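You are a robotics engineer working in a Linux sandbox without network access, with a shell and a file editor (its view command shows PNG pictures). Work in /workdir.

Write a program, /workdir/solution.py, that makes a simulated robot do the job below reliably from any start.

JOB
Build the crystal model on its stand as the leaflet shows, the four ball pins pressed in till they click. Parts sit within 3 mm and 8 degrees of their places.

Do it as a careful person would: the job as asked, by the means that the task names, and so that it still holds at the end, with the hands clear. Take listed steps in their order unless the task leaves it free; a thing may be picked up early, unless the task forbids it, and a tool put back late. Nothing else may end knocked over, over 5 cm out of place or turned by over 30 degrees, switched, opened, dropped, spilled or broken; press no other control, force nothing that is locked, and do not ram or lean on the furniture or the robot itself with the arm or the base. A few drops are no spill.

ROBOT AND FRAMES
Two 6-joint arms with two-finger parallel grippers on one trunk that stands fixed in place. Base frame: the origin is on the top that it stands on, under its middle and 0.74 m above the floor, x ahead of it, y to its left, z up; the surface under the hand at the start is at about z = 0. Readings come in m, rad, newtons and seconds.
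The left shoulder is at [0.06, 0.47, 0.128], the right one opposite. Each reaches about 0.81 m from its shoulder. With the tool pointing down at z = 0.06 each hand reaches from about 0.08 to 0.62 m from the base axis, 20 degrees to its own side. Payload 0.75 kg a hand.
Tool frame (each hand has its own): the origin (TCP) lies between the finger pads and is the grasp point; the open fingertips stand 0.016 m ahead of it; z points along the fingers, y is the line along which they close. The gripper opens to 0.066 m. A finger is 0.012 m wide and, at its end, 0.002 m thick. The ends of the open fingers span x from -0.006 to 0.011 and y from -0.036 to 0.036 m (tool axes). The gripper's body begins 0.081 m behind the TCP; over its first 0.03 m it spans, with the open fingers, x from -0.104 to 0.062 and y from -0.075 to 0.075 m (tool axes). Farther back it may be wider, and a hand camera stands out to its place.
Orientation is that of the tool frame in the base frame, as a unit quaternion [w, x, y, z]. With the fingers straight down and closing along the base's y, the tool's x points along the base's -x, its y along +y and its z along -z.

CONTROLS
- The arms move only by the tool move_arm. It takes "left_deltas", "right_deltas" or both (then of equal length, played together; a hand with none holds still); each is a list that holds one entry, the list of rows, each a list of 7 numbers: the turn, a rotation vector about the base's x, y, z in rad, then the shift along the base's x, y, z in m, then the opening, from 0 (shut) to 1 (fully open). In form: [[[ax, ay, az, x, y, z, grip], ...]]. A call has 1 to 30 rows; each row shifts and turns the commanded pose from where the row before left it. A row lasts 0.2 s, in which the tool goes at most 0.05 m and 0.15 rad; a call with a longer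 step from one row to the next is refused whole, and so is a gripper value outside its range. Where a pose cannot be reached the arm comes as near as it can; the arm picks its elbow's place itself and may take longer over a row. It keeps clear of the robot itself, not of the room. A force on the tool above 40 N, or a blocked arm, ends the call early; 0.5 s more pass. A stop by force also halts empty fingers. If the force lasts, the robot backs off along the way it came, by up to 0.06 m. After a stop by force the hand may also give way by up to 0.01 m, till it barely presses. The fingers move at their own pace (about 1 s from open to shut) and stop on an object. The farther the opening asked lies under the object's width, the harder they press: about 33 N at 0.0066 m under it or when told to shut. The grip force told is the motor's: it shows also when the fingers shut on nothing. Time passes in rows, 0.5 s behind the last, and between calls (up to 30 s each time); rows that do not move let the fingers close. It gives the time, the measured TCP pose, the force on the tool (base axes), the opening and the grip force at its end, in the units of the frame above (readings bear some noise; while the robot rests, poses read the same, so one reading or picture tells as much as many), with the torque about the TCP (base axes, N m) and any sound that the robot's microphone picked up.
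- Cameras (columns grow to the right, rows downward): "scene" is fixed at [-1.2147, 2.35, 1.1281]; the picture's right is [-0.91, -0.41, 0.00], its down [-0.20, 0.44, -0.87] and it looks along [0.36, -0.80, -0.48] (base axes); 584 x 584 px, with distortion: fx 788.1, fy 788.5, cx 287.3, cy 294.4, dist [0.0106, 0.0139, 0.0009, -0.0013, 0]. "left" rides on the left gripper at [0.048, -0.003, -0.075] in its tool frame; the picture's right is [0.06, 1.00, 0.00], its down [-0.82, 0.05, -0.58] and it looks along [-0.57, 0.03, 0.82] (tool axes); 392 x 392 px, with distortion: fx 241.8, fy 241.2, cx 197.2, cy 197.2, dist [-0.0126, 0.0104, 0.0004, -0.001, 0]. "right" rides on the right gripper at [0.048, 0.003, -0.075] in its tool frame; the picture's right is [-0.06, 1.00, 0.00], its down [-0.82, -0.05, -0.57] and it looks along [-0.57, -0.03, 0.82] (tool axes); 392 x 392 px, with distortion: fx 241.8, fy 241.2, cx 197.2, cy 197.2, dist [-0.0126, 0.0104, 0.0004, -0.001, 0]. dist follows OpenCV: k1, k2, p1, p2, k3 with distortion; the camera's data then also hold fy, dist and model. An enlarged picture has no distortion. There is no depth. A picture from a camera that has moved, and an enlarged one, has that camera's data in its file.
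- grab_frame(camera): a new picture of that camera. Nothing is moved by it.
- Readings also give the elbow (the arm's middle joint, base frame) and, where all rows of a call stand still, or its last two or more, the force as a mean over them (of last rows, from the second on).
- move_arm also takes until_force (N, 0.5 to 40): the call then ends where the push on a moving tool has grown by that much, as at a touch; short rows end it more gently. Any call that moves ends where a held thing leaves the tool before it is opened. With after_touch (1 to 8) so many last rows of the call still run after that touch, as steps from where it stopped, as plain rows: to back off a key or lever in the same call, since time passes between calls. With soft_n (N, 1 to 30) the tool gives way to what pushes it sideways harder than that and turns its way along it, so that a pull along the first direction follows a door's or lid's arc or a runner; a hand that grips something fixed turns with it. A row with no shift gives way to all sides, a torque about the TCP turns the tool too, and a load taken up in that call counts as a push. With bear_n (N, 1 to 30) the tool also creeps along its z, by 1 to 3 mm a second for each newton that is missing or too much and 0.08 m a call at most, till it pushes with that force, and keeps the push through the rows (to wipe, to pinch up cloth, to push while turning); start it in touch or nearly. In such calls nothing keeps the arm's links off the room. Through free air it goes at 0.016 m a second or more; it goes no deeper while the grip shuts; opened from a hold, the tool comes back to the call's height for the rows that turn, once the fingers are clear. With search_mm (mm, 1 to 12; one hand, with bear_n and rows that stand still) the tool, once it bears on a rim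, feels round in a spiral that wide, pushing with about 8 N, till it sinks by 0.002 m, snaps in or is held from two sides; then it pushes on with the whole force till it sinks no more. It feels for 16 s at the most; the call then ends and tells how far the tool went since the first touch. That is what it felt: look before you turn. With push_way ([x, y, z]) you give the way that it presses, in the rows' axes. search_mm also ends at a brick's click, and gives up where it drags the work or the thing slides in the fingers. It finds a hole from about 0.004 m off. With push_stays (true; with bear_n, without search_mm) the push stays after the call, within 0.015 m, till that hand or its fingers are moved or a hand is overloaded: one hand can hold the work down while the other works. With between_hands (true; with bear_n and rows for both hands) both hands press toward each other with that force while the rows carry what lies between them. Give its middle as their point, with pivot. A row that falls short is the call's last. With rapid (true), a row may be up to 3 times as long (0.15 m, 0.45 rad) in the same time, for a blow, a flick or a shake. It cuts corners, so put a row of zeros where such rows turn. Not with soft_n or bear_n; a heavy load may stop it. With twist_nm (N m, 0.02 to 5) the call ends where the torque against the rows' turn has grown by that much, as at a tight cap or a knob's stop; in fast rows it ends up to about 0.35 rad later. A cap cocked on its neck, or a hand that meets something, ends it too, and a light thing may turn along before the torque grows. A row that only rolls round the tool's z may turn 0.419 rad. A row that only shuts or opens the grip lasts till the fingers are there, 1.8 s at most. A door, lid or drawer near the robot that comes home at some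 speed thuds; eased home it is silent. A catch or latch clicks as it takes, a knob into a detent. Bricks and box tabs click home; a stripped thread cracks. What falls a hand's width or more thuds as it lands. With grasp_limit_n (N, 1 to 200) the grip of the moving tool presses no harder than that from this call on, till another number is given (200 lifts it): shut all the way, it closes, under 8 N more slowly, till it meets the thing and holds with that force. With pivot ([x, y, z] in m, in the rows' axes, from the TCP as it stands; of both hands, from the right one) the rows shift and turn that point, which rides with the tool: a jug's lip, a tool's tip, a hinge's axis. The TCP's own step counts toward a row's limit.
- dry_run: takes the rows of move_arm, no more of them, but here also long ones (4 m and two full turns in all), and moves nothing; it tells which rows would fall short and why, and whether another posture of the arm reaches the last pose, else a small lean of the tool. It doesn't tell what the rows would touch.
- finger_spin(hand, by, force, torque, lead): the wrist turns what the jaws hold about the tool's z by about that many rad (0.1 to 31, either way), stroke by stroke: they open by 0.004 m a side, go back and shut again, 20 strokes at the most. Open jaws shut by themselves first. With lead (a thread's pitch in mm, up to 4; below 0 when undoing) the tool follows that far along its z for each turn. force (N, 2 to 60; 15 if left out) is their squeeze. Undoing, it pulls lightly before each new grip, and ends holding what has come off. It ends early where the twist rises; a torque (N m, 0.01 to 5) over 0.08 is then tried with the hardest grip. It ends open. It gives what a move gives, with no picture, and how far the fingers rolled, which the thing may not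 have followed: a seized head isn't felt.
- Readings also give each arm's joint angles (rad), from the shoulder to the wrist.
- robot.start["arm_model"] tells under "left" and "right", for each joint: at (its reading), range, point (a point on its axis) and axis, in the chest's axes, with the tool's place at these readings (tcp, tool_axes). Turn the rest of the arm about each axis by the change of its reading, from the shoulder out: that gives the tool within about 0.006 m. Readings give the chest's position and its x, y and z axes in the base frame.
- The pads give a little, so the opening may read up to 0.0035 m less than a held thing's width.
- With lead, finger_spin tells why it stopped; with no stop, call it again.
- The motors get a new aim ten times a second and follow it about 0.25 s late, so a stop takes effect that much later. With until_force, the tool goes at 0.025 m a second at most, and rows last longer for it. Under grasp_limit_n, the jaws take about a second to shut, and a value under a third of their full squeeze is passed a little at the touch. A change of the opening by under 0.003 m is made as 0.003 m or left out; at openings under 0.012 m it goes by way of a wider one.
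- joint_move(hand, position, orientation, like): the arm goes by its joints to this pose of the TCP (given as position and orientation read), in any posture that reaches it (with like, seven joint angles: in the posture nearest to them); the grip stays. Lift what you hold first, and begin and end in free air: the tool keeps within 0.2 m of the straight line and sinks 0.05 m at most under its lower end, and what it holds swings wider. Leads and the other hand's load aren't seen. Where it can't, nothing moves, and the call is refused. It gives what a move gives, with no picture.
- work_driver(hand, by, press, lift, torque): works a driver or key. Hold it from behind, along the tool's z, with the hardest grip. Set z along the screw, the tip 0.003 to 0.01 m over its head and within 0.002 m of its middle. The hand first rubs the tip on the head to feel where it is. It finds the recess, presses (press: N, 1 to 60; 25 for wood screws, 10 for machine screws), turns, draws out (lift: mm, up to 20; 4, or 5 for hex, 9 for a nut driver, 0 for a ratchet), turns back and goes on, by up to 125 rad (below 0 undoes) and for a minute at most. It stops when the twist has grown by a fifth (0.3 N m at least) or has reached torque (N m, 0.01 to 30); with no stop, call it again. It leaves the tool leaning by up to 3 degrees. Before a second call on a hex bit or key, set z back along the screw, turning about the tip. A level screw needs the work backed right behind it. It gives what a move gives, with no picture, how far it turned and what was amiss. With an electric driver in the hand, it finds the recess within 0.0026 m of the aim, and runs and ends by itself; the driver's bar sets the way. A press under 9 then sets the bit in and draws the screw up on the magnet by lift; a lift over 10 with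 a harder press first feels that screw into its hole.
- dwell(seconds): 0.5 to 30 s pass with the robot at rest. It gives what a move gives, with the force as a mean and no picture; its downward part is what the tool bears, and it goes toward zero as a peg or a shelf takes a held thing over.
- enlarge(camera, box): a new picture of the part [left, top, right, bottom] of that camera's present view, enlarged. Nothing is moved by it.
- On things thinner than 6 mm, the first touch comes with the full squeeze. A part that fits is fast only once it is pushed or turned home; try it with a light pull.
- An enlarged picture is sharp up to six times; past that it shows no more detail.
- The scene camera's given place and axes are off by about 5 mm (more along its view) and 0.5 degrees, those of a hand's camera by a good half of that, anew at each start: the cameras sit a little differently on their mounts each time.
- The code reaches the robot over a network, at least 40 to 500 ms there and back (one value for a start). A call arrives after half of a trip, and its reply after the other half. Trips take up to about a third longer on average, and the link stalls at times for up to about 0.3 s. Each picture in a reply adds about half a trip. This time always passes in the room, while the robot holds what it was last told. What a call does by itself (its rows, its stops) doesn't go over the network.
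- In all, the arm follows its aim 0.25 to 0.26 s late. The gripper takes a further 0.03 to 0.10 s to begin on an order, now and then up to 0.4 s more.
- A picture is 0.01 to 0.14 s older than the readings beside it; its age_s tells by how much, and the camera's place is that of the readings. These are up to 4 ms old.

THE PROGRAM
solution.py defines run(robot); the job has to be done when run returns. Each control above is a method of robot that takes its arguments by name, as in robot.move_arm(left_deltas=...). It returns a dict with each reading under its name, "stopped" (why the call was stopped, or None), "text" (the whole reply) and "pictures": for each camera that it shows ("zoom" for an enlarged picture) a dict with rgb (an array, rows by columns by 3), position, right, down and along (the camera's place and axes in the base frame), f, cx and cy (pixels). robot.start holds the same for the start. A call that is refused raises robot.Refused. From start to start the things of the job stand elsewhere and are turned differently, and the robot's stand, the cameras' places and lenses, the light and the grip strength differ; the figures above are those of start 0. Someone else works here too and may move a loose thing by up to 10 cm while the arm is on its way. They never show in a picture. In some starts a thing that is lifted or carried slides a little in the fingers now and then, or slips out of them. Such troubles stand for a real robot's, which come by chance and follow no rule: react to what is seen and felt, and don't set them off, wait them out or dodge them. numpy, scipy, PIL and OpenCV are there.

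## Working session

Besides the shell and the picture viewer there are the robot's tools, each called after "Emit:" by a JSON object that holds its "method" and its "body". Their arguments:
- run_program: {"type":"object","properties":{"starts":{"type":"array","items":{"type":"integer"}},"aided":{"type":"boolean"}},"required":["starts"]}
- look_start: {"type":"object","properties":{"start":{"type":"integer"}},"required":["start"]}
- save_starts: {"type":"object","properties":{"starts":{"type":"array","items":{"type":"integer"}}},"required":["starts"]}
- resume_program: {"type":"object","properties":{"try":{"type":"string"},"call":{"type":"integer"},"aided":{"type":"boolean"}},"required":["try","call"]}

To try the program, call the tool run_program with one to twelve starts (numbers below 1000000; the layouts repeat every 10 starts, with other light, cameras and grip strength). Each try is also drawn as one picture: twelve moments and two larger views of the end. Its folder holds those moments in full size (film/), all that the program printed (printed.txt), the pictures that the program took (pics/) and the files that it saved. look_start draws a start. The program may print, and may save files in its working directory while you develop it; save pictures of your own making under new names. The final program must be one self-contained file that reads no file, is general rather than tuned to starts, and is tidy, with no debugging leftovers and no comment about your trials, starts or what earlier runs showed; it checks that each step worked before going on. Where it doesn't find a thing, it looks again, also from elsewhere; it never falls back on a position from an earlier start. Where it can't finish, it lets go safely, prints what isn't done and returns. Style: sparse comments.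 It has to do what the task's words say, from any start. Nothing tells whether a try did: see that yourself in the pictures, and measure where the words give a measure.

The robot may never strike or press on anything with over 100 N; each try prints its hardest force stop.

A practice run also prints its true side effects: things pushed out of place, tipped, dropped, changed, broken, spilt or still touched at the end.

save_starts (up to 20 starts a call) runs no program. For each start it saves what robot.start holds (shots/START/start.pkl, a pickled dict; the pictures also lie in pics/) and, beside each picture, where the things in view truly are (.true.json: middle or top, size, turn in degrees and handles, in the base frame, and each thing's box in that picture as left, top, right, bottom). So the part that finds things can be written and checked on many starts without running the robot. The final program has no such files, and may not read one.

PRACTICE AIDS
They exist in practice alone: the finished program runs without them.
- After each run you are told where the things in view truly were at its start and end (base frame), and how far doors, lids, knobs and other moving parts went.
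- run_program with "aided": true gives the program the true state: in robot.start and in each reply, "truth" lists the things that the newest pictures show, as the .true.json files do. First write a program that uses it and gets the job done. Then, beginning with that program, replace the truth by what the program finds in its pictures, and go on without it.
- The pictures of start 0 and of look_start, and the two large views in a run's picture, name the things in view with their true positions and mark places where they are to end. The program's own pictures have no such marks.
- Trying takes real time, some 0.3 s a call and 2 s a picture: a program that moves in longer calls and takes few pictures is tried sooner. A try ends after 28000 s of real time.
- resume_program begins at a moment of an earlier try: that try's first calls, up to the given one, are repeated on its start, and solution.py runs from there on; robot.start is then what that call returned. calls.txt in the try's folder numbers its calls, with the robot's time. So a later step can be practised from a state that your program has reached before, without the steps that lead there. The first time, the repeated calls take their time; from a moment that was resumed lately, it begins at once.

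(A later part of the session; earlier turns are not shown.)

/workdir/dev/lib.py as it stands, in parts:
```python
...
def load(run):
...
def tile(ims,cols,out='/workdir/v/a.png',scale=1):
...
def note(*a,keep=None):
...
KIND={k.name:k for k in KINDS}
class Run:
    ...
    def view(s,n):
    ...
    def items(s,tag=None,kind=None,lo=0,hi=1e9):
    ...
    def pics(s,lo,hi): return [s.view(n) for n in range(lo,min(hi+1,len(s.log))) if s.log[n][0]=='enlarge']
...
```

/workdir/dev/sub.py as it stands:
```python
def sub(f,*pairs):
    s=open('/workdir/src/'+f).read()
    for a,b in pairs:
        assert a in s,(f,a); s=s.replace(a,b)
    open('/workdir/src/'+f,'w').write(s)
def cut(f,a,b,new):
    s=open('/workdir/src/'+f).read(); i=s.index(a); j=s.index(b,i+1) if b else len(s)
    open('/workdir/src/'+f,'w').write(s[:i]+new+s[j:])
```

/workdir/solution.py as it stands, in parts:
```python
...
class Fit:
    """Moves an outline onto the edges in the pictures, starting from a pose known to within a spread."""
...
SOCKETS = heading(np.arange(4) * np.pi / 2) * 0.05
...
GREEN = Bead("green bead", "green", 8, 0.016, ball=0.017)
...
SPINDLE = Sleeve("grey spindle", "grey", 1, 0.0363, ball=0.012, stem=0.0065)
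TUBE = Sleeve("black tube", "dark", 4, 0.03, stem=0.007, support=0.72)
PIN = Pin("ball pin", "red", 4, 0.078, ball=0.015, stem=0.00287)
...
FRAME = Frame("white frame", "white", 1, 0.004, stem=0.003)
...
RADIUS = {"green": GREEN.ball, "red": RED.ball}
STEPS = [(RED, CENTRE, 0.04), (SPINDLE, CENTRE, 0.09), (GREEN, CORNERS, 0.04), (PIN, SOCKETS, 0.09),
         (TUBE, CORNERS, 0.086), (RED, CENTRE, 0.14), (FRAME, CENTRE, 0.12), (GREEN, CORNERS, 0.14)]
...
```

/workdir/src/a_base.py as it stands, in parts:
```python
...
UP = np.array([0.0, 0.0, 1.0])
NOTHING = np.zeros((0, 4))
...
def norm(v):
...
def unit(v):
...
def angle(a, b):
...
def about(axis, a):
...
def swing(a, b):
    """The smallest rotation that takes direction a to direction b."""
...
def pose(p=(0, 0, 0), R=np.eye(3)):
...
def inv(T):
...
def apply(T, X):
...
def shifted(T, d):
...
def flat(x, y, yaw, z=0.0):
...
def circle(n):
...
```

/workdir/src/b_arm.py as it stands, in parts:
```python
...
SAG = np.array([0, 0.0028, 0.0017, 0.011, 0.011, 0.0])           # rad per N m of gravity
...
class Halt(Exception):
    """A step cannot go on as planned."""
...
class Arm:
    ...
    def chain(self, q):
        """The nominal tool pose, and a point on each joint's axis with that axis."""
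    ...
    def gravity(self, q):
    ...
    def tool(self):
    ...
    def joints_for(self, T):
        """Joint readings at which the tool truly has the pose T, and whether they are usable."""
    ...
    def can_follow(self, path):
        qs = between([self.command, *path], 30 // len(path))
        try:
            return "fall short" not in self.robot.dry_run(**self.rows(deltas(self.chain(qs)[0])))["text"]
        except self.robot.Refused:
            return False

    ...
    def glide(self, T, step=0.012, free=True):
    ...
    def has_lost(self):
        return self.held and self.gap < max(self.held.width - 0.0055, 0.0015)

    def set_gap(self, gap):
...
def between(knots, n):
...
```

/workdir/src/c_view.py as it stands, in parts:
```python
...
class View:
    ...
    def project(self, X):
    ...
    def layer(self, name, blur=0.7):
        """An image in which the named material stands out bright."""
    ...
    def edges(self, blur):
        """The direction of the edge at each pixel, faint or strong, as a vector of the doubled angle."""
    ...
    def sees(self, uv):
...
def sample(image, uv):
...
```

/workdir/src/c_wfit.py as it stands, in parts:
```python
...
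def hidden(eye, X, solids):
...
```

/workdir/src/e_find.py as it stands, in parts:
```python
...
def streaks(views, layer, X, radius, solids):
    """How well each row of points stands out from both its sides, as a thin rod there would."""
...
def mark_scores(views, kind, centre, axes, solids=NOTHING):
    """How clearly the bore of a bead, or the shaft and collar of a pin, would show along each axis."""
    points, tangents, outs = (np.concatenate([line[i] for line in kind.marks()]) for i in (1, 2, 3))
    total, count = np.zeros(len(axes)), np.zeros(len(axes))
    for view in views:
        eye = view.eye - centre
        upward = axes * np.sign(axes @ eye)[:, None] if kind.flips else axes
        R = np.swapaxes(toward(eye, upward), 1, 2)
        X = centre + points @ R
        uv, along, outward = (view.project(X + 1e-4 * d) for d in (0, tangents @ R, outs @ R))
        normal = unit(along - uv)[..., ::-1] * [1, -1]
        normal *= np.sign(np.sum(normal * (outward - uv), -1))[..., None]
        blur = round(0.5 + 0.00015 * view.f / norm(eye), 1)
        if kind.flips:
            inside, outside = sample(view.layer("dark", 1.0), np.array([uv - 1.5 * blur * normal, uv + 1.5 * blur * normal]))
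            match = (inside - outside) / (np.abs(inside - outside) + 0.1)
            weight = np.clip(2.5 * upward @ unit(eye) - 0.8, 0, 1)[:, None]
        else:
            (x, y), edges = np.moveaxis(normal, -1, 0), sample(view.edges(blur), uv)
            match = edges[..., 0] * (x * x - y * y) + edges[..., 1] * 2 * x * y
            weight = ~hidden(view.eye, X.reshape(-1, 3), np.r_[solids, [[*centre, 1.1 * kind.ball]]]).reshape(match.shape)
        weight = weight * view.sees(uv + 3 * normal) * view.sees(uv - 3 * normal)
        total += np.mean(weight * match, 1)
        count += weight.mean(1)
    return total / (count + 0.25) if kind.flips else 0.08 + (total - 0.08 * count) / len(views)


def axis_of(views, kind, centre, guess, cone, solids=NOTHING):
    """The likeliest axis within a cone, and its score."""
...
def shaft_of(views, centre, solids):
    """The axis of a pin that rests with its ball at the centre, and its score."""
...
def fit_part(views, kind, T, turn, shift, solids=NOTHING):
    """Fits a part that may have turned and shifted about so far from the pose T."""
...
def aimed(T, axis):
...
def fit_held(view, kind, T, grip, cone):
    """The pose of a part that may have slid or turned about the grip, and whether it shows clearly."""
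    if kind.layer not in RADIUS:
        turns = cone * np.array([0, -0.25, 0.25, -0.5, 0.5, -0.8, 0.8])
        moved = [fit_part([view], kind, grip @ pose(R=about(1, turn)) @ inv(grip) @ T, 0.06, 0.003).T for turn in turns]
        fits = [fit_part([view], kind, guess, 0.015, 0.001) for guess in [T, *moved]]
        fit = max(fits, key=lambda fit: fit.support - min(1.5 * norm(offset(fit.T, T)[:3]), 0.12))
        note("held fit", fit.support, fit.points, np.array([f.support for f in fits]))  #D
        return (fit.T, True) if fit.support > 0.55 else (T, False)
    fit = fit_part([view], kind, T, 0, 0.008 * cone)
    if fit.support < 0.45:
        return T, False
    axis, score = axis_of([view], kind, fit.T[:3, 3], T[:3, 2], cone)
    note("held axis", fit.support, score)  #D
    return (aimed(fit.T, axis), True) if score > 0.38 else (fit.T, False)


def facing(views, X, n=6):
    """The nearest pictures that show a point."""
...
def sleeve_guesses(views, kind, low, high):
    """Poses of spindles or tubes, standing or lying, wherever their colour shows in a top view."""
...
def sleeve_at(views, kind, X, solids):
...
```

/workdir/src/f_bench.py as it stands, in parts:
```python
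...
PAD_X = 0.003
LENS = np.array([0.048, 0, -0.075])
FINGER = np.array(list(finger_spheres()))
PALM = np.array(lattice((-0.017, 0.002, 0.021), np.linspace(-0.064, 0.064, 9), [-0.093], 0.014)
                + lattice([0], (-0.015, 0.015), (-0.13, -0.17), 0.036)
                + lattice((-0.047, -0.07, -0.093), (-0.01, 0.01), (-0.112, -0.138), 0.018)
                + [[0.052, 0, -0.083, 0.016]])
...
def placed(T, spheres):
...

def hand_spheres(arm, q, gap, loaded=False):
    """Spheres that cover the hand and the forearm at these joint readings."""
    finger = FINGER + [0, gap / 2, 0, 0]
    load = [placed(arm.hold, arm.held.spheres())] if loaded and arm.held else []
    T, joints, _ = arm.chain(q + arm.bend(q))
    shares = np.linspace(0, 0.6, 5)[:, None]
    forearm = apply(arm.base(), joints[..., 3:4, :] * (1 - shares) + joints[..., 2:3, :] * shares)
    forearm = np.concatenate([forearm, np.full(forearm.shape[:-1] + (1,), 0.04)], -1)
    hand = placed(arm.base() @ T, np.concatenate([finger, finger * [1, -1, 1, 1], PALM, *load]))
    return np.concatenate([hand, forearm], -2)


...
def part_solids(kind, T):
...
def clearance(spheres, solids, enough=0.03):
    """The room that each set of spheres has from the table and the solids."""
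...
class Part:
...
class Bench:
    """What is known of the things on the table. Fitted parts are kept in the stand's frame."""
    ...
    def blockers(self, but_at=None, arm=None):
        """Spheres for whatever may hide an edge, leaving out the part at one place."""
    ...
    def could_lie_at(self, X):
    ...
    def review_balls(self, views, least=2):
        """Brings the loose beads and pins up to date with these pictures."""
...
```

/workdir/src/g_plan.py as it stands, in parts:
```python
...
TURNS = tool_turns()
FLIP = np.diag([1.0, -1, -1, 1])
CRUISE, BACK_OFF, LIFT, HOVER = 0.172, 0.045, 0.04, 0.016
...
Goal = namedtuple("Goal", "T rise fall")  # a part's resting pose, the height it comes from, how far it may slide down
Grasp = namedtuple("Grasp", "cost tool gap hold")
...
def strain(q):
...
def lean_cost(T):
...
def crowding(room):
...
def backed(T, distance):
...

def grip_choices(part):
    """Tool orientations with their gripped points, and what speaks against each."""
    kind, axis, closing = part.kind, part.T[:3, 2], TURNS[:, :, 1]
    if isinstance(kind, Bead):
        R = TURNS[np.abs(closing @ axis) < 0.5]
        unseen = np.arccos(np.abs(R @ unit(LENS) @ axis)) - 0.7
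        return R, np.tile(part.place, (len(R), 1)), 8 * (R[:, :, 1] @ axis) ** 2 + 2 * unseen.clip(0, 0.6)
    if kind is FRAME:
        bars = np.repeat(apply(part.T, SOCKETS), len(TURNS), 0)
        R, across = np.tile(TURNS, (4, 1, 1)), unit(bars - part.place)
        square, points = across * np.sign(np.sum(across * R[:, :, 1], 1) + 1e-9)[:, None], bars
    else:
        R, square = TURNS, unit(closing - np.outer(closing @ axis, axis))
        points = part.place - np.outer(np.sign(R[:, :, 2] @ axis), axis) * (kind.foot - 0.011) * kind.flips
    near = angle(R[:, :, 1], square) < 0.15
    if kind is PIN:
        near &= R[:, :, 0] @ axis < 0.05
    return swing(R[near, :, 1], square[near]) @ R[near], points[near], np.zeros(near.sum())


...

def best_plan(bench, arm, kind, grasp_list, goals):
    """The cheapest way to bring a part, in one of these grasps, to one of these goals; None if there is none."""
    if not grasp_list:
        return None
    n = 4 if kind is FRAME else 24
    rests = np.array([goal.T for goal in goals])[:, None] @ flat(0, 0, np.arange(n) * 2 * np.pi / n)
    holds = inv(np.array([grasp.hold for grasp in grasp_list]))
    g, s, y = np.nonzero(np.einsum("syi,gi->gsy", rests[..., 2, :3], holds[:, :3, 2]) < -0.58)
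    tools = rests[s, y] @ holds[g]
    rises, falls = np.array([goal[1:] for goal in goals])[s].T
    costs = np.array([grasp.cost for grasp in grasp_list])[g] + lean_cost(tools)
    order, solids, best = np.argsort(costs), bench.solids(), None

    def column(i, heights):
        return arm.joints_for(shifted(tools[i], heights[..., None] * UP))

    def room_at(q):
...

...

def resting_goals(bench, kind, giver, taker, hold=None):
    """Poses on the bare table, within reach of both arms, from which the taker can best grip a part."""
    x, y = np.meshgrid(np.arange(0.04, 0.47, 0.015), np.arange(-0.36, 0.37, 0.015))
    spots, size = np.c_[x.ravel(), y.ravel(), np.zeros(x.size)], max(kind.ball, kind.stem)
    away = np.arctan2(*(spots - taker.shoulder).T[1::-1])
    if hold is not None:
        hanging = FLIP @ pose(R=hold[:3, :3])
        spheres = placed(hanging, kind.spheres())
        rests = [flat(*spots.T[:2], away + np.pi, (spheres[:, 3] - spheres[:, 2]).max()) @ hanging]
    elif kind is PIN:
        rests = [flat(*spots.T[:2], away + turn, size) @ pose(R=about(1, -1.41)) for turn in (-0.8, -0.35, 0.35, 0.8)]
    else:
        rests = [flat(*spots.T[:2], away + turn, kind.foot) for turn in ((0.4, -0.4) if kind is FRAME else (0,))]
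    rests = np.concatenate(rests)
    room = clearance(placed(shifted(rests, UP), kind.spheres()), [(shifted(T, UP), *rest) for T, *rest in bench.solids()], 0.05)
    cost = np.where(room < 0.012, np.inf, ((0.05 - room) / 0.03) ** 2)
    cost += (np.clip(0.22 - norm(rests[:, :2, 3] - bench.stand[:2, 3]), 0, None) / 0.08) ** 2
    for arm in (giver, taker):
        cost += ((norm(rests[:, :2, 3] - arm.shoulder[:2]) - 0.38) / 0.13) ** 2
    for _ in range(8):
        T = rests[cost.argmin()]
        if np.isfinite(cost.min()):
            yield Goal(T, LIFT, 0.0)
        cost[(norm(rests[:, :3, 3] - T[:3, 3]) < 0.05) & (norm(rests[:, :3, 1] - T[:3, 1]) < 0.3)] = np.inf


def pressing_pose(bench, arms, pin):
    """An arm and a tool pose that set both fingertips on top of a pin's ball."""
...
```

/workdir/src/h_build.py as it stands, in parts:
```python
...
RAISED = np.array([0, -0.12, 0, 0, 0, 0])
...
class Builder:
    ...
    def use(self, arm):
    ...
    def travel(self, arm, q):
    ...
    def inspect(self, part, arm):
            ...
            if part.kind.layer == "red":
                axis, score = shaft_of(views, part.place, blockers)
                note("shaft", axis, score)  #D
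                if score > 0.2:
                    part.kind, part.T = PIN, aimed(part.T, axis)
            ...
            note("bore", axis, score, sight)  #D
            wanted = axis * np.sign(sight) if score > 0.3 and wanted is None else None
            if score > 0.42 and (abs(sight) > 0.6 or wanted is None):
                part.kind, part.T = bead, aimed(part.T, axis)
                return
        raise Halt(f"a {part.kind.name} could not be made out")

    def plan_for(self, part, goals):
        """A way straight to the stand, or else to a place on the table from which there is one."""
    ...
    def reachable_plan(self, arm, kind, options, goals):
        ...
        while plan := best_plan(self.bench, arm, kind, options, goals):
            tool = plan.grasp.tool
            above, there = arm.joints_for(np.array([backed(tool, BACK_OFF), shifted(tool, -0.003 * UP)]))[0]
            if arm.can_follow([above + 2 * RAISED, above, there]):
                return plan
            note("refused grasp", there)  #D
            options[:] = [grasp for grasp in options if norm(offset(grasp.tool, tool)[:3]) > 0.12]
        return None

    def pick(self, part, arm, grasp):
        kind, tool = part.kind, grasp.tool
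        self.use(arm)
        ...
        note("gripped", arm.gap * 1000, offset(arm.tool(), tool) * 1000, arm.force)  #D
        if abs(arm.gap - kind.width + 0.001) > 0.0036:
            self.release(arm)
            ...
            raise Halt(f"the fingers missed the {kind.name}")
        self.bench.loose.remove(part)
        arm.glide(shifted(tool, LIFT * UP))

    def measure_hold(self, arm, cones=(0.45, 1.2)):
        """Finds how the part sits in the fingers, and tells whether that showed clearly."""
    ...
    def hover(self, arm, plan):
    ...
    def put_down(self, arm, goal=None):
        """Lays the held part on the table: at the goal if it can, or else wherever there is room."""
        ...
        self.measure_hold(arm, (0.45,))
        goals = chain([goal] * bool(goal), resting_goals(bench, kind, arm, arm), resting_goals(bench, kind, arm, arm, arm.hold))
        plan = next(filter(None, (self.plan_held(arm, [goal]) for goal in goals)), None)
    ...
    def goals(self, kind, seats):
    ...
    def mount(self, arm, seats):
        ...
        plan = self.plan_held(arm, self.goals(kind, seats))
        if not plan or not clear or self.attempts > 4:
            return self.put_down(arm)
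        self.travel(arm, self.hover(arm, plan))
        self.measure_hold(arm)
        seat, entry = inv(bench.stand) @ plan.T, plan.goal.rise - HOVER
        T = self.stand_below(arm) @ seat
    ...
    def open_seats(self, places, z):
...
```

```bash
cd /workdir/dev && cat > e.py <<'E'
from sub import *
cut('e_find.py','''        if kind.flips:
            inside, outside''','''        weight = weight * view.sees(uv + 3''','''        (x, y), edges = np.moveaxis(normal, -1, 0), sample(view.edges(blur), uv)
        match = edges[..., 0] * (x * x - y * y) + edges[..., 1] * 2 * x * y
        if kind.flips:
            inside, outside = sample(view.layer("dark", 1.0), np.array([uv + k * blur * normal for k in (-1.5, 1.5)]))
            match = 0.7 * match + 0.3 * (inside - outside) / (np.abs(inside - outside) + 0.1)
            weight = np.clip(2.5 * upward @ unit(eye) - 0.8, 0, 1)[:, None]
        else:
            weight = ~hidden(view.eye, X.reshape(-1, 3), np.r_[solids, [[*centre, 1.1 * kind.ball]]]).reshape(match.shape)
''')
E
python3 e.py; cat > t.py <<'E'
from lib import *
ins=[];H=[]
for s in (50,51,53,58):
    r=Run(f'013_start{s}'); seqs=[]
    for n,t,k,T,vs in r.items(['last','hold','inspect'],'bead'):
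        if t=='last': seqs.append([])
        elif t=='hold': seqs[-1].append((n,k,T,vs[0]))
        elif fit_part(vs,k,T,0,.001).support>.45 and n<900:
            a,sc=axis_of(vs,k,T[:3,3],UP,np.pi/2); ins.append('%d:%d%s%d %.2f %.2f'%(s,n,k.name[0],len(vs),sc,a[2]))
    for seq in filter(None,seqs):
        A=[];S=[];P=[]
        for n,k,T,v in seq:
            a,sc=axis_of([v],k,T[:3,3],T[:3,2],.6); A.append(v.tool[:3,:3].T@a); S.append(sc); P.append(apply(inv(v.tool),T[:3,3])*1000)
        H+=S
        if np.degrees(angle(np.array(A),np.median(A,0)).max())>4: print(s,[x[0] for x in seq],np.round(A,2).tolist(),np.round(P,1).tolist(),np.round(S,2))
print('; '.join(ins)); print(np.sort(H)[:8])
E
python3 t.py
```

```text
53 [132, 133, 136, 138, 143, 148, 150] [[0.7, 0.05, -0.72], [0.59, 0.07, -0.8], [0.7, 0.06, -0.71], [0.67, 0.05, -0.74], [0.65, 0.05, -0.76], [0.64, 0.07, -0.76], [0.65, 0.06, -0.76]] [[1.0, 0.4, 9.2], [3.0, 0.0, 9.0], [1.5, 0.3, 9.2], [0.3, 0.1, 12.1], [-0.4, 0.5, 14.5], [-0.4, 0.0, 14.5], [-0.4, 0.3, 14.6]] [0.38 0.38 0.55 0.56 0.48 0.46 0.45]
53 [837, 839, 845, 847] [[-0.01, 0.0, -1.0], [0.06, 0.17, -0.98], [0.06, 0.17, -0.98], [0.0, 0.17, -0.99]] [[2.4, 0.3, 6.2], [2.4, 0.3, 5.9], [2.6, 0.3, 6.2], [2.4, 0.5, 6.3]] [0.61 0.52 0.54 0.53]
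58 [200, 202, 206, 208, 210, 212, 215, 217] [[0.32, -0.08, -0.94], [0.32, -0.13, -0.94], [0.31, -0.13, -0.94], [0.27, -0.14, -0.95], [0.27, -0.14, -0.95], [0.26, -0.14, -0.95], [0.27, -0.14, -0.95], [0.31, -0.15, -0.94]] [[4.5, 0.5, 4.8], [4.1, 0.1, 4.1], [4.4, 0.2, 4.2], [4.1, 0.4, 4.0], [3.8, 0.1, 3.9], [4.2, 0.4, 3.9], [4.0, 0.7, 4.0], [4.2, 0.6, 4.0]] [0.49 0.49 0.55 0.56 0.55 0.46 0.47 0.41]
58 [291, 293, 298, 300] [[0.34, 0.01, -0.94], [0.33, -0.0, -0.94], [0.33, -0.0, -0.94], [0.41, -0.02, -0.91]] [[2.8, 0.3, 6.9], [3.6, 0.2, 6.8], [3.1, 0.3, 6.9], [3.2, 0.4, 6.5]] [0.52 0.45 0.46 0.49]
50:86r2 0.67 1.00; 50:140g2 0.48 0.84; 50:164g2 0.63 1.00; 50:192g2 0.63 1.00; 50:215g2 0.63 1.00; 50:223g2 0.63 1.00; 50:250g2 0.46 1.00; 51:87r2 0.70 1.00; 51:212g2 0.56 0.57; 51:249g2 0.67 1.00; 51:278g2 0.17 0.71; 51:280g3 0.18 -0.01; 51:282g4 0.19 0.08; 51:284g5 0.34 0.25; 51:286g6 0.37 0.20; 51:290g2 0.64 1.00; 51:345g2 0.65 1.00; 51:662r2 0.65 1.00; 51:700r2 0.67 1.00; 51:738r2 0.65 1.00; 51:776r2 0.67 1.00; 51:815r2 0.68 1.00; 51:853r2 0.68 1.00; 51:891r2 0.66 1.00; 53:85r2 0.65 1.00; 53:103r2 0.22 0.52; 53:105r3 0.24 0.22; 53:107r4 0.22 0.30; 53:110r5 0.22 0.28; 53:112r6 0.22 0.25; 53:116r2 0.24 0.55; 53:118r3 0.23 0.59; 53:120r4 0.27 0.04; 53:122r5 0.38 0.04; 53:186g2 0.62 1.00; 53:215g2 0.61 1.00; 53:243g2 0.65 1.00; 53:269g2 0.62 1.00; 53:828r2 0.64 1.00; 58:86r2 0.67 1.00; 58:143g2 0.50 0.56; 58:170g2 0.54 0.56; 58:225g2 0.66 1.00; 58:254g2 0.67 1.00; 58:280g2 0.66 1.00; 58:617r2 0.66 1.00; 58:631r2 0.65 1.00; 58:645r2 0.66 1.00; 58:658r2 0.67 1.00; 58:674r2 0.67 1.00; 58:689r2 0.66 1.00; 58:701r2 0.66 1.00; 58:717r2 0.67 1.00; 58:734r2 0.68 1.00; 58:747r2 0.65 1.00; 58:762r2 0.65 1.00; 58:779r2 0.67 1.00; 58:795r2 0.66 1.00; 58:812r2 0.65 1.00
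[0.38 0.38 0.39 0.41 0.42 0.42 0.42 0.43]
```

```bash
cd /workdir/dev && cat > t.py <<'E'
from lib import *
for s in (50,51,53,58):
    r=Run(f'013_start{s}'); seen=[]
    for n,t,k,T,vs in r.items(['inspect']):
        if k.layer!='red' or fit_part(vs,k,T,0,.001).support<.45: continue
        if sum(norm(T[:3,3]-p)<.005 for p in seen)>1: continue
        seen.append(T[:3,3])
        a,sc=shaft_of(vs,T[:3,3],NOTHING)
        print(s,n,k.name[:4],np.round(T[:3,3]*1000),a,'%.2f'%sc,'tipz %.0f'%(1000*(T[2,3]-.078*a[2])),'each',np.array([mark_scores([v],PIN,T[:3,3],a[None])[0] for v in vs]),'tilt',np.round(np.degrees([angle(v.eye-T[:3,3],UP) for v in vs])))
E
python3 t.py
```

```text
50 86 red  [269. 278.  22.] [ 0.73  0.36 -0.58] 0.10 tipz 67 each [0.16 0.04] tilt [20. 18.]
50 279 ball [ 176. -167.   16.] [-0.5   0.86 -0.07] 0.32 tipz 21 each [0.3  0.34] tilt [24. 14.]
50 323 ball [ 286. -252.   24.] [ 0.38 -0.92 -0.08] 0.31 tipz 31 each [0.38 0.25] tilt [20. 23.]
50 343 ball [114. -15.  15.] [0.24 0.96 0.14] 0.47 tipz 4 each [0.39 0.54] tilt [19. 11.]
50 383 ball [ 137. -235.   14.] [-0.99 -0.04  0.13] 0.44 tipz 4 each [0.37 0.52] tilt [23. 16.]
50 433 ball [ 250. -429.   16.] [ 0.36 -0.93  0.01] 0.33 tipz 15 each [0.22 0.44] tilt [17. 27.]
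50 459 ball [ 83. -89.  15.] [-0.82 -0.56  0.15] 0.39 tipz 4 each [0.51 0.26] tilt [12. 28.]
51 87 red  [ 94. 125.  14.] [-0.53 -0.24 -0.81] 0.05 tipz 78 each [0.03 0.07] tilt [20. 22.]
51 376 ball [ 315. -313.   24.] [ 0.88 -0.45  0.13] 0.36 tipz 14 each [0.37 0.35] tilt [12. 24.]
51 420 ball [ 156. -281.   14.] [ 0.47 -0.87  0.14] 0.35 tipz 3 each [0.37 0.32] tilt [19. 23.]
51 466 ball [ 285. -414.   25.] [ 0.1  -0.96  0.26] 0.32 tipz 5 each [0.39 0.25] tilt [24. 15.]
51 492 ball [ 82. -91.  15.] [-0.41 -0.9   0.14] 0.35 tipz 4 each [0.4  0.31] tilt [11. 28.]
51 518 ball [ 83. -90.  15.] [-0.39 -0.91  0.15] 0.37 tipz 4 each [0.41 0.32] tilt [11. 28.]
51 562 ball [ 182. -406.   15.] [-0.3   0.94  0.13] 0.38 tipz 5 each [0.45 0.32] tilt [18. 23.]
51 596 ball [ 182. -406.   15.] [-0.3   0.94  0.13] 0.37 tipz 5 each [0.25 0.48] tilt [23. 18.]
51 662 red  [337. 338.  23.] [-0.76 -0.17 -0.63] 0.08 tipz 73 each [0.07 0.09] tilt [15. 23.]
51 700 red  [338. 338.  23.] [ 0.69 -0.63 -0.35] 0.08 tipz 51 each [0.08 0.08] tilt [15. 22.]
53 85 red  [292. 257.  22.] [-0.41 -0.91  0.09] 0.09 tipz 15 each [0.08 0.09] tilt [19. 18.]
53 103 red  [257. 299.  24.] [ 0.21  0.77 -0.6 ] 0.09 tipz 71 each [0.04 0.14] tilt [20. 20.]
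53 105 red  [257. 299.  25.] [ 0.26  0.75 -0.61] 0.07 tipz 72 each [0.02 0.14 0.06] tilt [20. 20. 23.]
53 301 ball [ 208. -247.   16.] [ 0.92 -0.36  0.14] 0.35 tipz 5 each [0.46 0.23] tilt [17. 21.]
53 337 ball [ 80. -90.  15.] [-0.44 -0.88  0.15] 0.36 tipz 4 each [0.39 0.32] tilt [10. 34.]
53 389 ball [ 304. -275.   24.] [0.21 0.97 0.12] 0.38 tipz 14 each [0.48 0.28] tilt [14. 26.]
53 408 ball [111.   0.  15.] [0.17 0.98 0.14] 0.41 tipz 4 each [0.36 0.47] tilt [20. 23.]
53 453 ball [ 189. -320.   16.] [-0.53 -0.85  0.04] 0.33 tipz 13 each [0.42 0.24] tilt [19. 28.]
53 477 ball [112.  -0.  15.] [0.19 0.97 0.13] 0.43 tipz 5 each [0.38 0.48] tilt [19. 28.]
53 518 ball [ 234. -364.   23.] [0.85 0.46 0.26] 0.46 tipz 3 each [0.47 0.45] tilt [20. 23.]
53 828 red  [118. 292.  14.] [-0.36 -0.74 -0.57] 0.06 tipz 59 each [0.05 0.07] tilt [18. 25.]
58 86 red  [277. 171.  14.] [-0.23  0.64 -0.73] 0.11 tipz 71 each [0.07 0.15] tilt [19. 22.]
58 310 ball [ 186. -176.   15.] [0.91 0.4  0.14] 0.38 tipz 5 each [0.48 0.28] tilt [19. 19.]
58 346 ball [134.  -4.  14.] [0.65 0.75 0.13] 0.37 tipz 4 each [0.33 0.41] tilt [10. 27.]
58 389 ball [ 259. -215.   89.] [ 0.01 -0.01  1.  ] 0.32 tipz 11 each [0.4  0.25] tilt [19. 24.]
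58 415 ball [ 202. -379.   15.] [-0.35  0.93  0.14] 0.41 tipz 5 each [0.33 0.5 ] tilt [ 8. 30.]
58 493 ball [ 122. -363.   14.] [-0.96 -0.23  0.13] 0.36 tipz 4 each [0.29 0.42] tilt [22. 27.]
58 499 ball [ 259. -215.   89.] [0.29 0.8  0.52] 0.21 tipz 49 each [0.15 0.26] tilt [21. 18.]
58 546 ball [  89. -101.   15.] [ 0.07 -0.99  0.14] 0.36 tipz 4 each [0.35 0.38] tilt [19. 26.]
58 594 ball [ 122. -363.   15.] [-0.96 -0.23  0.14] 0.30 tipz 4 each [0.23 0.37] tilt [20. 25.]
58 617 red  [202. 498.  15.] [ 0.89 -0.45 -0.09] 0.10 tipz 22 each [0.15 0.04] tilt [18. 26.]
58 631 red  [203. 498.  15.] [-0.55  0.49 -0.68] 0.08 tipz 69 each [0.08 0.08] tilt [18. 26.]
```

```bash
cd /workdir/dev && cat > t.py <<'E'
from lib import *
r=Run('013_start51'); arm=Arm(r.arms['right'].robot,'right')
D=[o for o in pickle.load(open('/workdir/runs/014_start1/dry.pkl','rb')) if 'body' in o[9] and .1<o[8]<.149 and o[2]>0 and o[6]==1]
def fing(T,gap):
    f=FINGER+[0,gap/2,0,0]; return placed(T,np.r_[f,f*[1,-1,1,1],PALM])
S=[]
for side,bearing,z,lean,cam,sd,grip,gap,rr,_,_ in D:
    R=about(1,np.radians(lean))@about(0,np.radians(sd))@about(2,np.radians(cam))@np.diag([1.,-1,-1])
    S.append(fing(pose([rr+.001,0,z],R),gap))
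S=np.array(S)
def dist(S,z0,a):
    return (np.hypot((norm(S[...,:2])-a).clip(0),S[...,2]-z0)-S[...,3]).min(-1)+a
for a in (0,.02,.04,.06):
    print(a,[(z0,round(np.median(d)*1000,1),round(np.percentile(np.abs(d-np.median(d)),80)*1000,1)) for z0 in(.035,.04,.045,.05,.055) for d in [dist(S,z0,a)]])
d=dist(S,.045,0); print(np.round(d*1000).astype(int))
D=pickle.load(open('/workdir/runs/012_start0/dry.pkl','rb'))
q=np.array([x[0] for x in D]); ok=np.array(['every' in x[1] for x in D]); T=arm.chain(q)[0]; d=dist(fing(shifted(T,-arm.shoulder*[1,1,0]),.066),.045,0)
print('ok',np.round(np.sort(d[ok])[:20]*1000)); print('bad',np.round(np.sort(d[~ok])[-40:]*1000))
for i in np.flatnonzero(~ok&(d>.124))[:14]: print(q[i],T[i,:3,3],round(d[i],3),D[i][1][28:100])
E
python3 t.py | sed 's/np.float64//g'
```

```text
0 [(0.035, (109.9), (6.7)), (0.04, (111.1), (7.7)), (0.045, (111.2), (8.1)), (0.05, (111.9), (8.5)), (0.055, (112.6), (8.2))]
0.02 [(0.035, (110.5), (6.4)), (0.04, (111.8), (6.3)), (0.045, (112.6), (7.3)), (0.05, (113.1), (7.4)), (0.055, (113.9), (7.7))]
0.04 [(0.035, (111.2), (7.0)), (0.04, (112.4), (5.8)), (0.045, (113.7), (5.4)), (0.05, (114.4), (5.6)), (0.055, (115.5), (6.8))]
0.06 [(0.035, (111.8), (6.8)), (0.04, (113.1), (5.5)), (0.045, (114.5), (5.1)), (0.05, (115.6), (4.7)), (0.055, (117.0), (5.2))]
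[112 112 112 111 112 112 111 107 109 109 112 112 112 111 112 112 111 107 109 111  96 105 112 113 108 113  99 109 121 119 113 114 115 106 111 112 101 116 101 110 122 113 111 116 115 106 111 110 106
 114 116 117 119 108 105 105 116 101 101 115 101  99 112  94  98 117]
ok [ 93.  94.  98.  98. 101. 102. 102. 102. 103. 106. 106. 106. 107. 107. 108. 109. 109. 110. 111. 112.]
bad [ 96.  97.  98.  99.  99.  99.  99. 100. 101. 101. 102. 102. 103. 103. 103. 103. 103. 103. 105. 106. 106. 108. 109. 109. 110. 110. 110. 111. 112. 113. 114. 114. 114. 115. 116. 116. 117. 118. 120.
 123.]
```

```bash
cd /workdir/dev && cat > t.py <<'E'
from lib import *
from scipy.optimize import least_squares
r=Run('013_start51'); arm=Arm(r.arms['right'].robot,'right')
D=[o for o in pickle.load(open('/workdir/runs/014_start1/dry.pkl','rb')) if 'body' in o[9] and .1<o[8]<.149 and 0<o[2]<.09 and o[6]==1 and o[1]==45]
Ts=np.array([pose([o[8]+.001,0,o[2]],about(1,np.radians(o[3]))@about(0,np.radians(o[5]))@about(2,np.radians(o[4]))@np.diag([1.,-1,-1])) for o in D]); gaps=np.array([o[7] for o in D])
def dist(T,gap,p):
    a,z0,R,y0,k,rho,tip=p
    back=np.linspace(0,.08,9); gap=np.broadcast_to(gap,len(T))
    P=np.stack([np.stack([0*back+0*gap[:,None],s*(gap[:,None]/2+y0+k*back),tip-back+0*gap[:,None]],-1) for s in(-1,1)],1)
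    X=np.einsum('nij,nsbj->nsbi',T[:,:3,:3],P)+T[:,None,None,:3,3]
    return (np.hypot((norm(X[...,:2])-a).clip(0),X[...,2]-z0)+a-rho*back-R).min((1,2))
E=pickle.load(open('/workdir/runs/012_start0/dry.pkl','rb'))
q=np.array([x[0] for x in E]); ok=np.array(['every' in x[1] for x in E]); T=shifted(arm.chain(q)[0],-arm.shoulder*[1,1,0])
for fix in (None,1):
    f=(lambda p:p) if not fix else (lambda p:np.r_[0,p[1:3],0,p[4],p[5],.016])
    s=least_squares(lambda p:dist(Ts,gaps,f(p))*1000,[.02,.05,.12,.002,.1,.1,.016],loss='soft_l1'); p=f(s.x); print(np.round(p,4).tolist()); print(np.round(s.fun).astype(int))
    d=dist(T,.066,p); print('ok',np.round(np.sort(d[ok])[:14]*1000)); print('bad',np.round(np.sort(d[~ok])[-14:]*1000))
E
python3 t.py
```

```text
[0.0783, 0.0582, 0.1321, -0.0022, 0.087, 0.1071, 0.0037]
[ 0  0  1 -1  0  0  2  1  3  0  6 -2  2  2 -2  1  2 -2  3 12  0  0  8 -2  0  4 -2  2  3 -2  1  0 -1 -3  0 -2 -6  0 -1 -2  1 -5 -6 -4 -3 -3 -1]
ok [-11. -11. -10.  -8.  -8.  -7.  -6.  -4.  -4.  -3.  -3.  -2.  -1.  -1.]
bad [-2. -1.  1.  2.  4.  5.  6. 12. 12. 13. 15. 15. 31. 62.]
[0.0, 0.0845, 0.132, 0.0, -0.0047, 0.1463, 0.016]
[ 2  2 -2 -1  2  1  1  0  0  1  8 -1  3  4 -1  0  0 -5  0 10 -2  1  9 -1  2  6  0  0  3 -2  2  2  2 -3 -7 -2 -5  0 -2 -4  3 -5 -6 -4 -7 -6  2]
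ok [-54. -50. -47. -46. -43. -42. -38. -38. -38. -37. -33. -33. -32. -25.]
bad [-11. -10. -10.  -9.  -8.  -8.  -8.  -2.   6.   7.  13.  15.  21.  39.]
```

```bash
cd /workdir/dev && cat > e.py <<'E'
from sub import *
cut('g_plan.py','def grip_choices(part):','def best_plan','''def near_foot(arm, T):
    return norm(T[..., :2, 3] - arm.shoulder[:2]) < 0.17


def lifted(arm, T):
    """Straight up, or slanting away from the arm's own foot."""
    return shifted(T, LIFT * (UP + 0.45 * near_foot(arm, T)[..., None] * unit((T[..., :3, 3] - arm.shoulder) * [1, 1, 0])))


def foot_cost(arm, q, gap):
    """Grows as the fingers, where the robot believes them to be, near the zone it keeps free around its foot."""
    X = placed(arm.chain(q - SAG * arm.gravity(q))[0], jaws(gap))
    distance = np.hypot(norm(X[..., :2] - arm.shoulder[:2]) - 0.06, X[..., 2] - 0.05) - X[..., 3]
    return ((0.066 - distance.min(-1)).clip(0) / 0.005) ** 2


def grip_choices(part):
    """Tool orientations with their gripped points, and what speaks against each."""
    kind, axis, R = part.kind, part.T[:3, 2], TURNS
    if kind is FRAME:
        points, R = np.repeat(apply(part.T, SOCKETS), len(R), 0), np.tile(R, (4, 1, 1))
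        square = unit(points - part.place) * np.sign(np.sum((points - part.place) * R[:, :, 1], 1) + 1e-9)[:, None]
    else:
        points = part.place - np.outer(np.sign(R[:, :, 2] @ axis), axis) * (kind.foot - 0.015) * isinstance(kind, Sleeve)
        square = unit(R[:, :, 1] - np.outer(R[:, :, 1] @ axis, axis))
    near = angle(R[:, :, 1], square) < 0.15
    R = np.where(near[:, None, None], swing(R[:, :, 1], square) @ R, R)
    cost = 10 * (R[:, :, 1] @ axis) ** 2
    if isinstance(kind, Bead):
        cost += 2 * (np.arccos(np.abs(R @ unit(LENS) @ axis)) - 0.7).clip(0, 0.6)
    elif kind is not FRAME:
        upward = -np.sign(R[:, :, 2] @ axis) if kind.flips else 1
        cost += 40 * (R[:, :, 0] @ axis * upward + 0.03).clip(0, 0.3)
    keep = near | (kind.layer in RADIUS)
    return R[keep], points[keep], cost[keep]


def grasps(bench, arm, part):
    R, points, base_cost = grip_choices(part)
    kind, solids, own = part.kind, bench.solids(part), part_solids(part.kind, part.T)
    best, tools, gaps = np.full(len(R), np.inf), pose(points, R), np.zeros(len(R))
    for depth, shallow in ((0.007, 0), (0.009, 0.7), (0.0115, 3), (0.0135, 8)):
        T = pose(points - R @ [PAD_X, 0, depth], R)
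        q, usable = arm.joints_for(np.array([T, backed(T, 0.02), backed(T, BACK_OFF), lifted(arm, T)]))
        for play, narrow in ((0.018, 0), (0.009, 1)):
            gap = kind.width + play
            cost = base_cost + shallow + narrow + lean_cost(T) + strain(q).max(0) + foot_cost(arm, q[0], gap)
            i = np.flatnonzero(usable.all(0) & (cost < np.minimum(best, 40)))
            room = clearance(hand_spheres(arm, q[:, i], gap), solids, 0.008).min(0)
            fouls = clearance(placed(T[i], jaws(kind.width + 0.003)), own, 0.002) < 0
            cost = cost[i] + crowding(room - fouls)
            i, cost = i[cost < best[i]], cost[cost < best[i]]
            best[i], tools[i], gaps[i] = cost, T[i], gap
    holds = inv(tools) @ part.T
    if kind.flips:
        holds[holds[:, 2, 2] > 0] @= FLIP
    return [Grasp(*values) for values in zip(best, tools, gaps, holds) if np.isfinite(values[0])]


''')
cut('g_plan.py','def resting_goals','def pressing_pose','''def resting_goals(bench, kind, giver, taker, hold=None):
    """Ways to leave a part on the table so that the taker can grip it well: standing, lying, or as it is held."""
    attitudes = [] if kind is PIN else [(np.eye(4), (0.4, -0.4) if kind is FRAME else (0,))]
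    if kind is not FRAME:
        attitudes.append((pose(R=about(1, -1.41 if kind is PIN else -np.pi / 2)), (-0.8, -0.35, 0.35, 0.8)))
    if hold is not None:
        attitudes.append((FLIP @ pose(R=hold[:3, :3]), (np.pi,)))
    x, y = (values.ravel() for values in np.meshgrid(np.arange(0.04, 0.47, 0.015), np.arange(-0.36, 0.37, 0.015)))
    away, solids = np.arctan2(y - taker.shoulder[1], x - taker.shoulder[0]), bench.solids()
    for attitude, turns in attitudes:
        spheres = placed(attitude, kind.spheres())
        height = max(kind.ball, kind.stem, kind.foot * (attitude[2, 2] > 0.99))
        height = height if turns[0] < 3 else (spheres[:, 3] - spheres[:, 2]).max()
        rests = np.concatenate([flat(x, y, away + turn, height) @ attitude for turn in turns])
        room = clearance(placed(shifted(rests, UP), kind.spheres()), [(shifted(T, UP), *rest) for T, *rest in solids], 0.05)
        cost = np.where(room < 0.012, np.inf, ((0.05 - room) / 0.03) ** 2)
        cost += (np.clip(0.22 - norm(rests[:, :2, 3] - bench.stand[:2, 3]), 0, None) / 0.08) ** 2
        for arm in (giver, taker):
            cost += ((norm(rests[:, :2, 3] - arm.shoulder[:2]) - 0.38) / 0.13) ** 2
        for _ in range(8):
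            T = rests[cost.argmin()]
            if np.isfinite(cost.min()):
                yield Goal(T, LIFT, 0.0)
            cost[(norm(rests[:, :3, 3] - T[:3, 3]) < 0.05) & (norm(rests[:, :3, 1] - T[:3, 1]) < 0.3)] = np.inf


''')
cut('g_plan.py','def resting_goals','def pressing_pose','''def resting_goals(bench, kind, giver, taker, hold=None):
    """Ways to leave a part on the table so that the taker can grip it well: standing, lying, or as it is held."""
    attitudes = [] if kind is PIN else [(pose(kind.foot * UP), (0.4, -0.4) if kind is FRAME else (0,))]
    if kind is not FRAME:
        lying = pose(max(kind.ball, kind.stem) * UP, about(1, -1.41 if kind is PIN else -np.pi / 2))
        attitudes.append((lying, (-0.8, -0.35, 0.35, 0.8)))
    if hold is not None:
        hanging = FLIP @ pose(R=hold[:3, :3])
        spheres = placed(hanging, kind.spheres())
        attitudes.append((shifted(hanging, (spheres[:, 3] - spheres[:, 2]).max() * UP), (np.pi,)))
    x, y = (values.ravel() for values in np.meshgrid(np.arange(0.04, 0.47, 0.015), np.arange(-0.36, 0.37, 0.015)))
    away, solids = np.arctan2(y - taker.shoulder[1], x - taker.shoulder[0]), bench.solids()
    for attitude, turns in attitudes:
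        rests = np.concatenate([flat(x, y, away + turn) @ attitude for turn in turns])
        room = clearance(placed(shifted(rests, UP), kind.spheres()), [(shifted(T, UP), *rest) for T, *rest in solids], 0.05)
        cost = np.where(room < 0.012, np.inf, ((0.05 - room) / 0.03) ** 2)
        cost += (np.clip(0.22 - norm(rests[:, :2, 3] - bench.stand[:2, 3]), 0, None) / 0.08) ** 2
        for arm in (giver, taker):
            cost += ((norm(rests[:, :2, 3] - arm.shoulder[:2]) - 0.38) / 0.13) ** 2
        for _ in range(8):
            T = rests[cost.argmin()]
            if np.isfinite(cost.min()):
                yield Goal(T, LIFT, 0.0)
            cost[(norm(rests[:, :3, 3] - T[:3, 3]) < 0.05) & (norm(rests[:, :3, 1] - T[:3, 1]) < 0.3)] = np.inf


''')
sub('f_bench.py',('''def hand_spheres(arm''','''def jaws(gap):
    finger = FINGER + [0, gap / 2, 0, 0]
    return np.r_[finger, finger * [1, -1, 1, 1]]


def hand_spheres(arm'''),('''    finger = FINGER + [0, gap / 2, 0, 0]
    load =''','''    load ='''),("[finger, finger * [1, -1, 1, 1], PALM, *load]","[jaws(gap), PALM, *load]"))
sub('b_arm.py',("self.gap < max(self.held.width - 0.0055, 0.0015)","self.gap < 0.62 * self.held.width"))
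sub('e_find.py',("if score > 0.38 else (fit.T, False)","if score > (0.33 if kind.flips else 0.38) else (fit.T, False)"),
("        return (fit.T, True) if fit.support > 0.55 else (T, False)\n",'''        end_on = kind is not FRAME and angle(view.eye - T[:3, 3], T[:3, 2]) < 0.25
        return (fit.T, True) if fit.support > 0.55 and not end_on else (T, False)
'''))
sub('h_build.py',('''                axis, score = shaft_of(views, part.place, blockers)
                note("shaft", axis, score)  #D
                if score > 0.2:''','''                axis, score = shaft_of(views[-3:], part.place, blockers)
                note("shaft", axis, score)  #D
                if score > 0.3 - 0.018 * len(views):'''),
('''            wanted = axis * np.sign(sight) if score > 0.3 and wanted is None else None
            if score > 0.42 and (abs(sight) > 0.6 or wanted is None):
                part.kind, part.T = bead, aimed(part.T, axis)
                return
''','''            if score > 0.46 - 0.03 * len(views) and (abs(sight) > 0.6 or len(views) > 4):
                part.kind, part.T = bead, aimed(part.T, axis)
                return
            sides = circle(24)
            known = np.max([np.abs(sides @ unit(view.eye - part.place)) for view in views], 0)
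            unseen = sides[np.argmin(known + 0.05 * sides @ unit(part.place - arm.shoulder))]
            wanted = axis * np.sign(sight) if score > 0.28 and abs(sight) < 0.6 else unseen + 0.5 * UP
'''),
('''            tool = plan.grasp.tool
            above, there = arm.joints_for(np.array([backed(tool, BACK_OFF), shifted(tool, -0.003 * UP)]))[0]
            if arm.can_follow([above + 2 * RAISED, above, there]):
                return plan
''','''            tool = plan.grasp.tool
            if not near_foot(arm, backed(tool, -0.03)):
                return plan
            self.use(arm)
            if abs(arm.gap - plan.grasp.gap) > 0.003:
                arm.set_gap(plan.grasp.gap)
            above, there, away = arm.joints_for(np.array([backed(tool, BACK_OFF), backed(tool, -0.002), lifted(arm, tool)]))[0]
            if arm.can_follow([above + 2 * RAISED, above, there, away]):
                return plan
'''),
("if abs(arm.gap - kind.width + 0.001) > 0.0036:","if arm.has_lost() or arm.gap > kind.width + 0.0025:"),
('''        self.bench.loose.remove(part)
        arm.glide(shifted(tool, LIFT * UP))''','''        self.bench.loose.remove(part)
        arm.glide(lifted(arm, tool))'''),
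("goals = chain([goal] * bool(goal), resting_goals(bench, kind, arm, arm), resting_goals(bench, kind, arm, arm, arm.hold))","goals = chain([goal] * bool(goal), resting_goals(bench, kind, arm, arm, arm.hold))"),
('''self.attempts > 4:
            return self.put_down(arm)
        self.travel(arm, self.hover(arm, plan))
        self.measure_hold(arm)
''','''self.attempts > 5:
            return self.put_down(arm)
        self.travel(arm, self.hover(arm, plan))
        self.measure_hold(arm)
        if angle(arm.hold[:3, 2], plan.grasp.hold[:3, 2]) > 0.05 + 0.04 * self.attempts:
            raise Halt(f"the {kind.name} has turned in the fingers")
'''))
sub('b_arm.py',("        qs = between([self.command, *path], 30 // len(path))\n","        qs = between([self.command, *(path - SAG * self.gravity(np.array(path)))], 30 // len(path))\n"))
E
python3 e.py; cat > t.py <<'E'
from lib import *
import lib
def bench_of(r):
    b=Bench(); b.furniture={'all':r.state['fixtures']}; b.stand=r.state['stand']; b.loose=[Part(KIND[n],T) for n,T in r.state['loose']]; b.fitted=[Part(KIND[n],T) for n,T in r.state['fitted']]; return b
for s in (51,58):
    r=Run(f'013_start{s}'); b=bench_of(r); B=Builder.__new__(Builder); B.bench=b; B.arms=list(r.arms.values())
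    B.reachable_plan=lambda arm,kind,o,g:best_plan(b,arm,kind,o,g)
    for part in list(b.loose):
        if part.kind in (PIN,GREEN,FRAME):
            k,pl,z=[x for x in STEPS if x[0] is part.kind][-1]; t=time.time()
            try:
                p=B.plan_for(part,B.goals(k,B.open_seats(pl,z))); q=p.arm.joints_for(p.grasp.tool)[0]
                print(s,k.name,part.place,p.arm.side,'%.1f %.1f foot %.1f'%(p.cost,p.grasp.cost,foot_cost(p.arm,q,p.grasp.gap)),p.grasp.tool[:3,2],p.grasp.hold[:3,2],p.grasp.hold[2,3].round(4),p.grasp.gap,p.T[:3,3],'%.1fs'%(time.time()-t))
            except Halt as h: print(s,h)
E
python3 t.py
```

```text
51 green bead [0.32 0.43 0.02] left 0.0 0.0 foot 0.0 [-0.  0. -1.] [ 0. -0. -1.] 0.007 0.052000000000000005 [0.23 0.   0.14] 0.9s
51 green bead [0.25 0.26 0.02] left 0.0 0.0 foot 0.0 [-0.  0. -1.] [ 0. -0. -1.] 0.007 0.052000000000000005 [0.23 0.   0.14] 1.0s
51 green bead [0.09 0.35 0.02] left 0.4 0.2 foot 0.0 [-0.    0.32 -0.95] [ 0.32 -0.   -0.95] 0.007 0.052000000000000005 [0.23 0.   0.14] 0.7s
51 green bead [0.48 0.04 0.02] left 0.1 0.1 foot 0.0 [ 0.16 -0.04 -0.99] [ 0.17 -0.   -0.99] 0.007 0.052000000000000005 [0.23 0.   0.14] 0.8s
51 white frame [ 0.39 -0.39  0.02] right 0.0 0.0 foot 0.0 [-0.07  0.01 -1.  ] [ 0.06  0.   -1.  ] 0.007 0.026 [ 0.29 -0.04  0.12] 0.1s
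51 ball pin [ 0.18 -0.41  0.02] right 5.0 3.9 foot 0.8 [ 0.16 -0.69 -0.71] [-0.61  0.   -0.79] 0.007 0.039 [ 0.34 -0.03  0.09] 0.9s
58 green bead [0.07 0.32 0.02] left 0.1 0.1 foot 0.0 [-0.03  0.1  -0.99] [ 0.1  -0.   -0.99] 0.007 0.052000000000000005 [0.34 0.11 0.14] 0.7s
58 green bead [0.49 0.45 0.02] left 0.0 0.0 foot 0.0 [-0. -0. -1.] [ 0.  0. -1.] 0.007 0.052000000000000005 [0.34 0.11 0.14] 0.7s
58 green bead [0.22 0.34 0.02] left 0.0 0.0 foot 0.0 [-0.  0. -1.] [ 0. -0. -1.] 0.007 0.052000000000000005 [0.34 0.11 0.14] 0.8s
58 green bead [0.51 0.34 0.02] left 0.0 0.0 foot 0.0 [-0. -0. -1.] [ 0.  0. -1.] 0.007 0.052000000000000005 [0.34 0.11 0.14] 1.0s
58 white frame [ 0.41 -0.3   0.02] right 1.5 0.9 foot 0.0 [-0.32 -0.   -0.95] [ 0.31  0.   -0.95] 0.009 0.026 [0.38 0.06 0.12] 0.1s
58 ball pin [ 0.12 -0.36  0.01] right 11.1 9.9 foot 0.3 [-0.4  -0.27 -0.88] [-0.64 -0.7   0.32] 0.0115 0.048 [0.11 0.   0.01] 1.6s
```

```bash
cd /workdir/dev && cat > e.py <<'E'
from sub import *
sub('g_plan.py',('''    elif kind is not FRAME:
        upward = -np.sign(R[:, :, 2] @ axis) if kind.flips else 1
        cost += 40 * (R[:, :, 0] @ axis * upward + 0.03).clip(0, 0.3)
''',''),('''    order, solids, best = np.argsort''','''    if kind in (PIN, TUBE, SPINDLE):
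        costs += np.where(rises > LIFT, 40, 3) * (holds[g, 2, 0] + 0.03).clip(0, 0.3)  # seen end on by the camera
    order, solids, best = np.argsort'''))
E
python3 e.py; ls ../runs | tr '\n' ' '; cat > t.py <<'E'
from lib import *
import os
for run in sorted(os.listdir('../runs')):
    if not run[:3] in ('010','011','013'): continue
    try: r=Run(run); V=r.pics(0,79)
    except Exception as e: print(run,'x',repr(e)[:50]); continue
    b=Bench(); b.furniture={'all':r.state['fixtures']}; b.stand=r.state['stand']; t=time.time()
    for side in('left','right'): b.review_balls([v for v in V if v.arm.side==side],3)
    for side,kind in(('left',SPINDLE),('left',TUBE),('right',SPINDLE),('right',TUBE)):
        views=[v for v in V if v.arm.side==side]; sd=-views[0].arm.sign; low,high=(-0.05, sd * 0.3 - 0.35), (0.62, sd * 0.3 + 0.35)
        guesses = [sleeve_at(views, kind, X, b.blockers()) for X in sleeve_guesses(views, kind, low, high) if b.could_lie_at(X + 0.02 * UP)]
        fits = [Fit(kind.outline, T, facing(views, T[:3, 3]), [0.1] * 3 + [0.004] * 3, 0.004, b.blockers()) for T in guesses]
        out=[];seen=[]
        for f in sorted(fits,key=lambda f:-f.support):
            if not b.could_lie_at(f.T[:3,3]) or any(norm(f.T[:3,3]-p)<.018 for p in seen): continue
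            seen.append(f.T[:3,3]); vs=facing(views,f.T[:3,3]); spine=np.linspace(-.95,.95,12)*kind.foot
            X=apply(f.T,spine[np.abs(spine)>kind.ball,None]*UP)
            st=streaks(vs,kind.layer,X[None],kind.stem,b.blockers())[0]
            ch=-np.median(np.concatenate([sample(v.layer('grey'),v.project(X))[v.sees(v.project(X))] for v in vs]))
            out.append('%s%.2f/%.2f/%.2f'%('^' if abs(f.T[2,2])>.9 else '',f.support,st,ch))
        print(run[9:],side[0],kind.name[0],' '.join(out[:{'lg':2,'lb':2,'rg':1,'rb':6}[side[0]+kind.name[0]]]),end=' | ')
    print('%.0fs'%(time.time()-t))
E
python3 t.py
```

```text
002_start1 003_start0 004_start0 004_start1 004_start2 004_start3 005_start0 005_start4 006_start0 007_start20 007_start21 007_start22 007_start23 007_start24 007_start25 007_start26 007_start27 007_start28 007_start29 008_start30 008_start31 009_start32 009_start33 010_start40 011_start41 011_start44 011_start47 011_start48 012_start0 013_start50 013_start51 013_start53 013_start58 014_start1 014_start3 40 l g ^0.74/0.38/0.04 0.27/0.12/0.28 | 40 l b 0.65/0.81/0.30 0.56/0.79/0.30 | Traceback (most recent call last):
  File "/workdir/dev/t.py", line 19, in <module>
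    ch=-np.median(np.concatenate([sample(v.layer('grey'),v.project(X))[v.sees(v.project(X))] for v in vs]))
                  ~~~~~~~~~~~~~~^^^^^^^^^^^^^^^^^^^^^^^^^^^^^^^^^^^^^^^^^^^^^^^^^^^^^^^^^^^^^^^^^^^^^^^^^^
ValueError: need at least one array to concatenate
```

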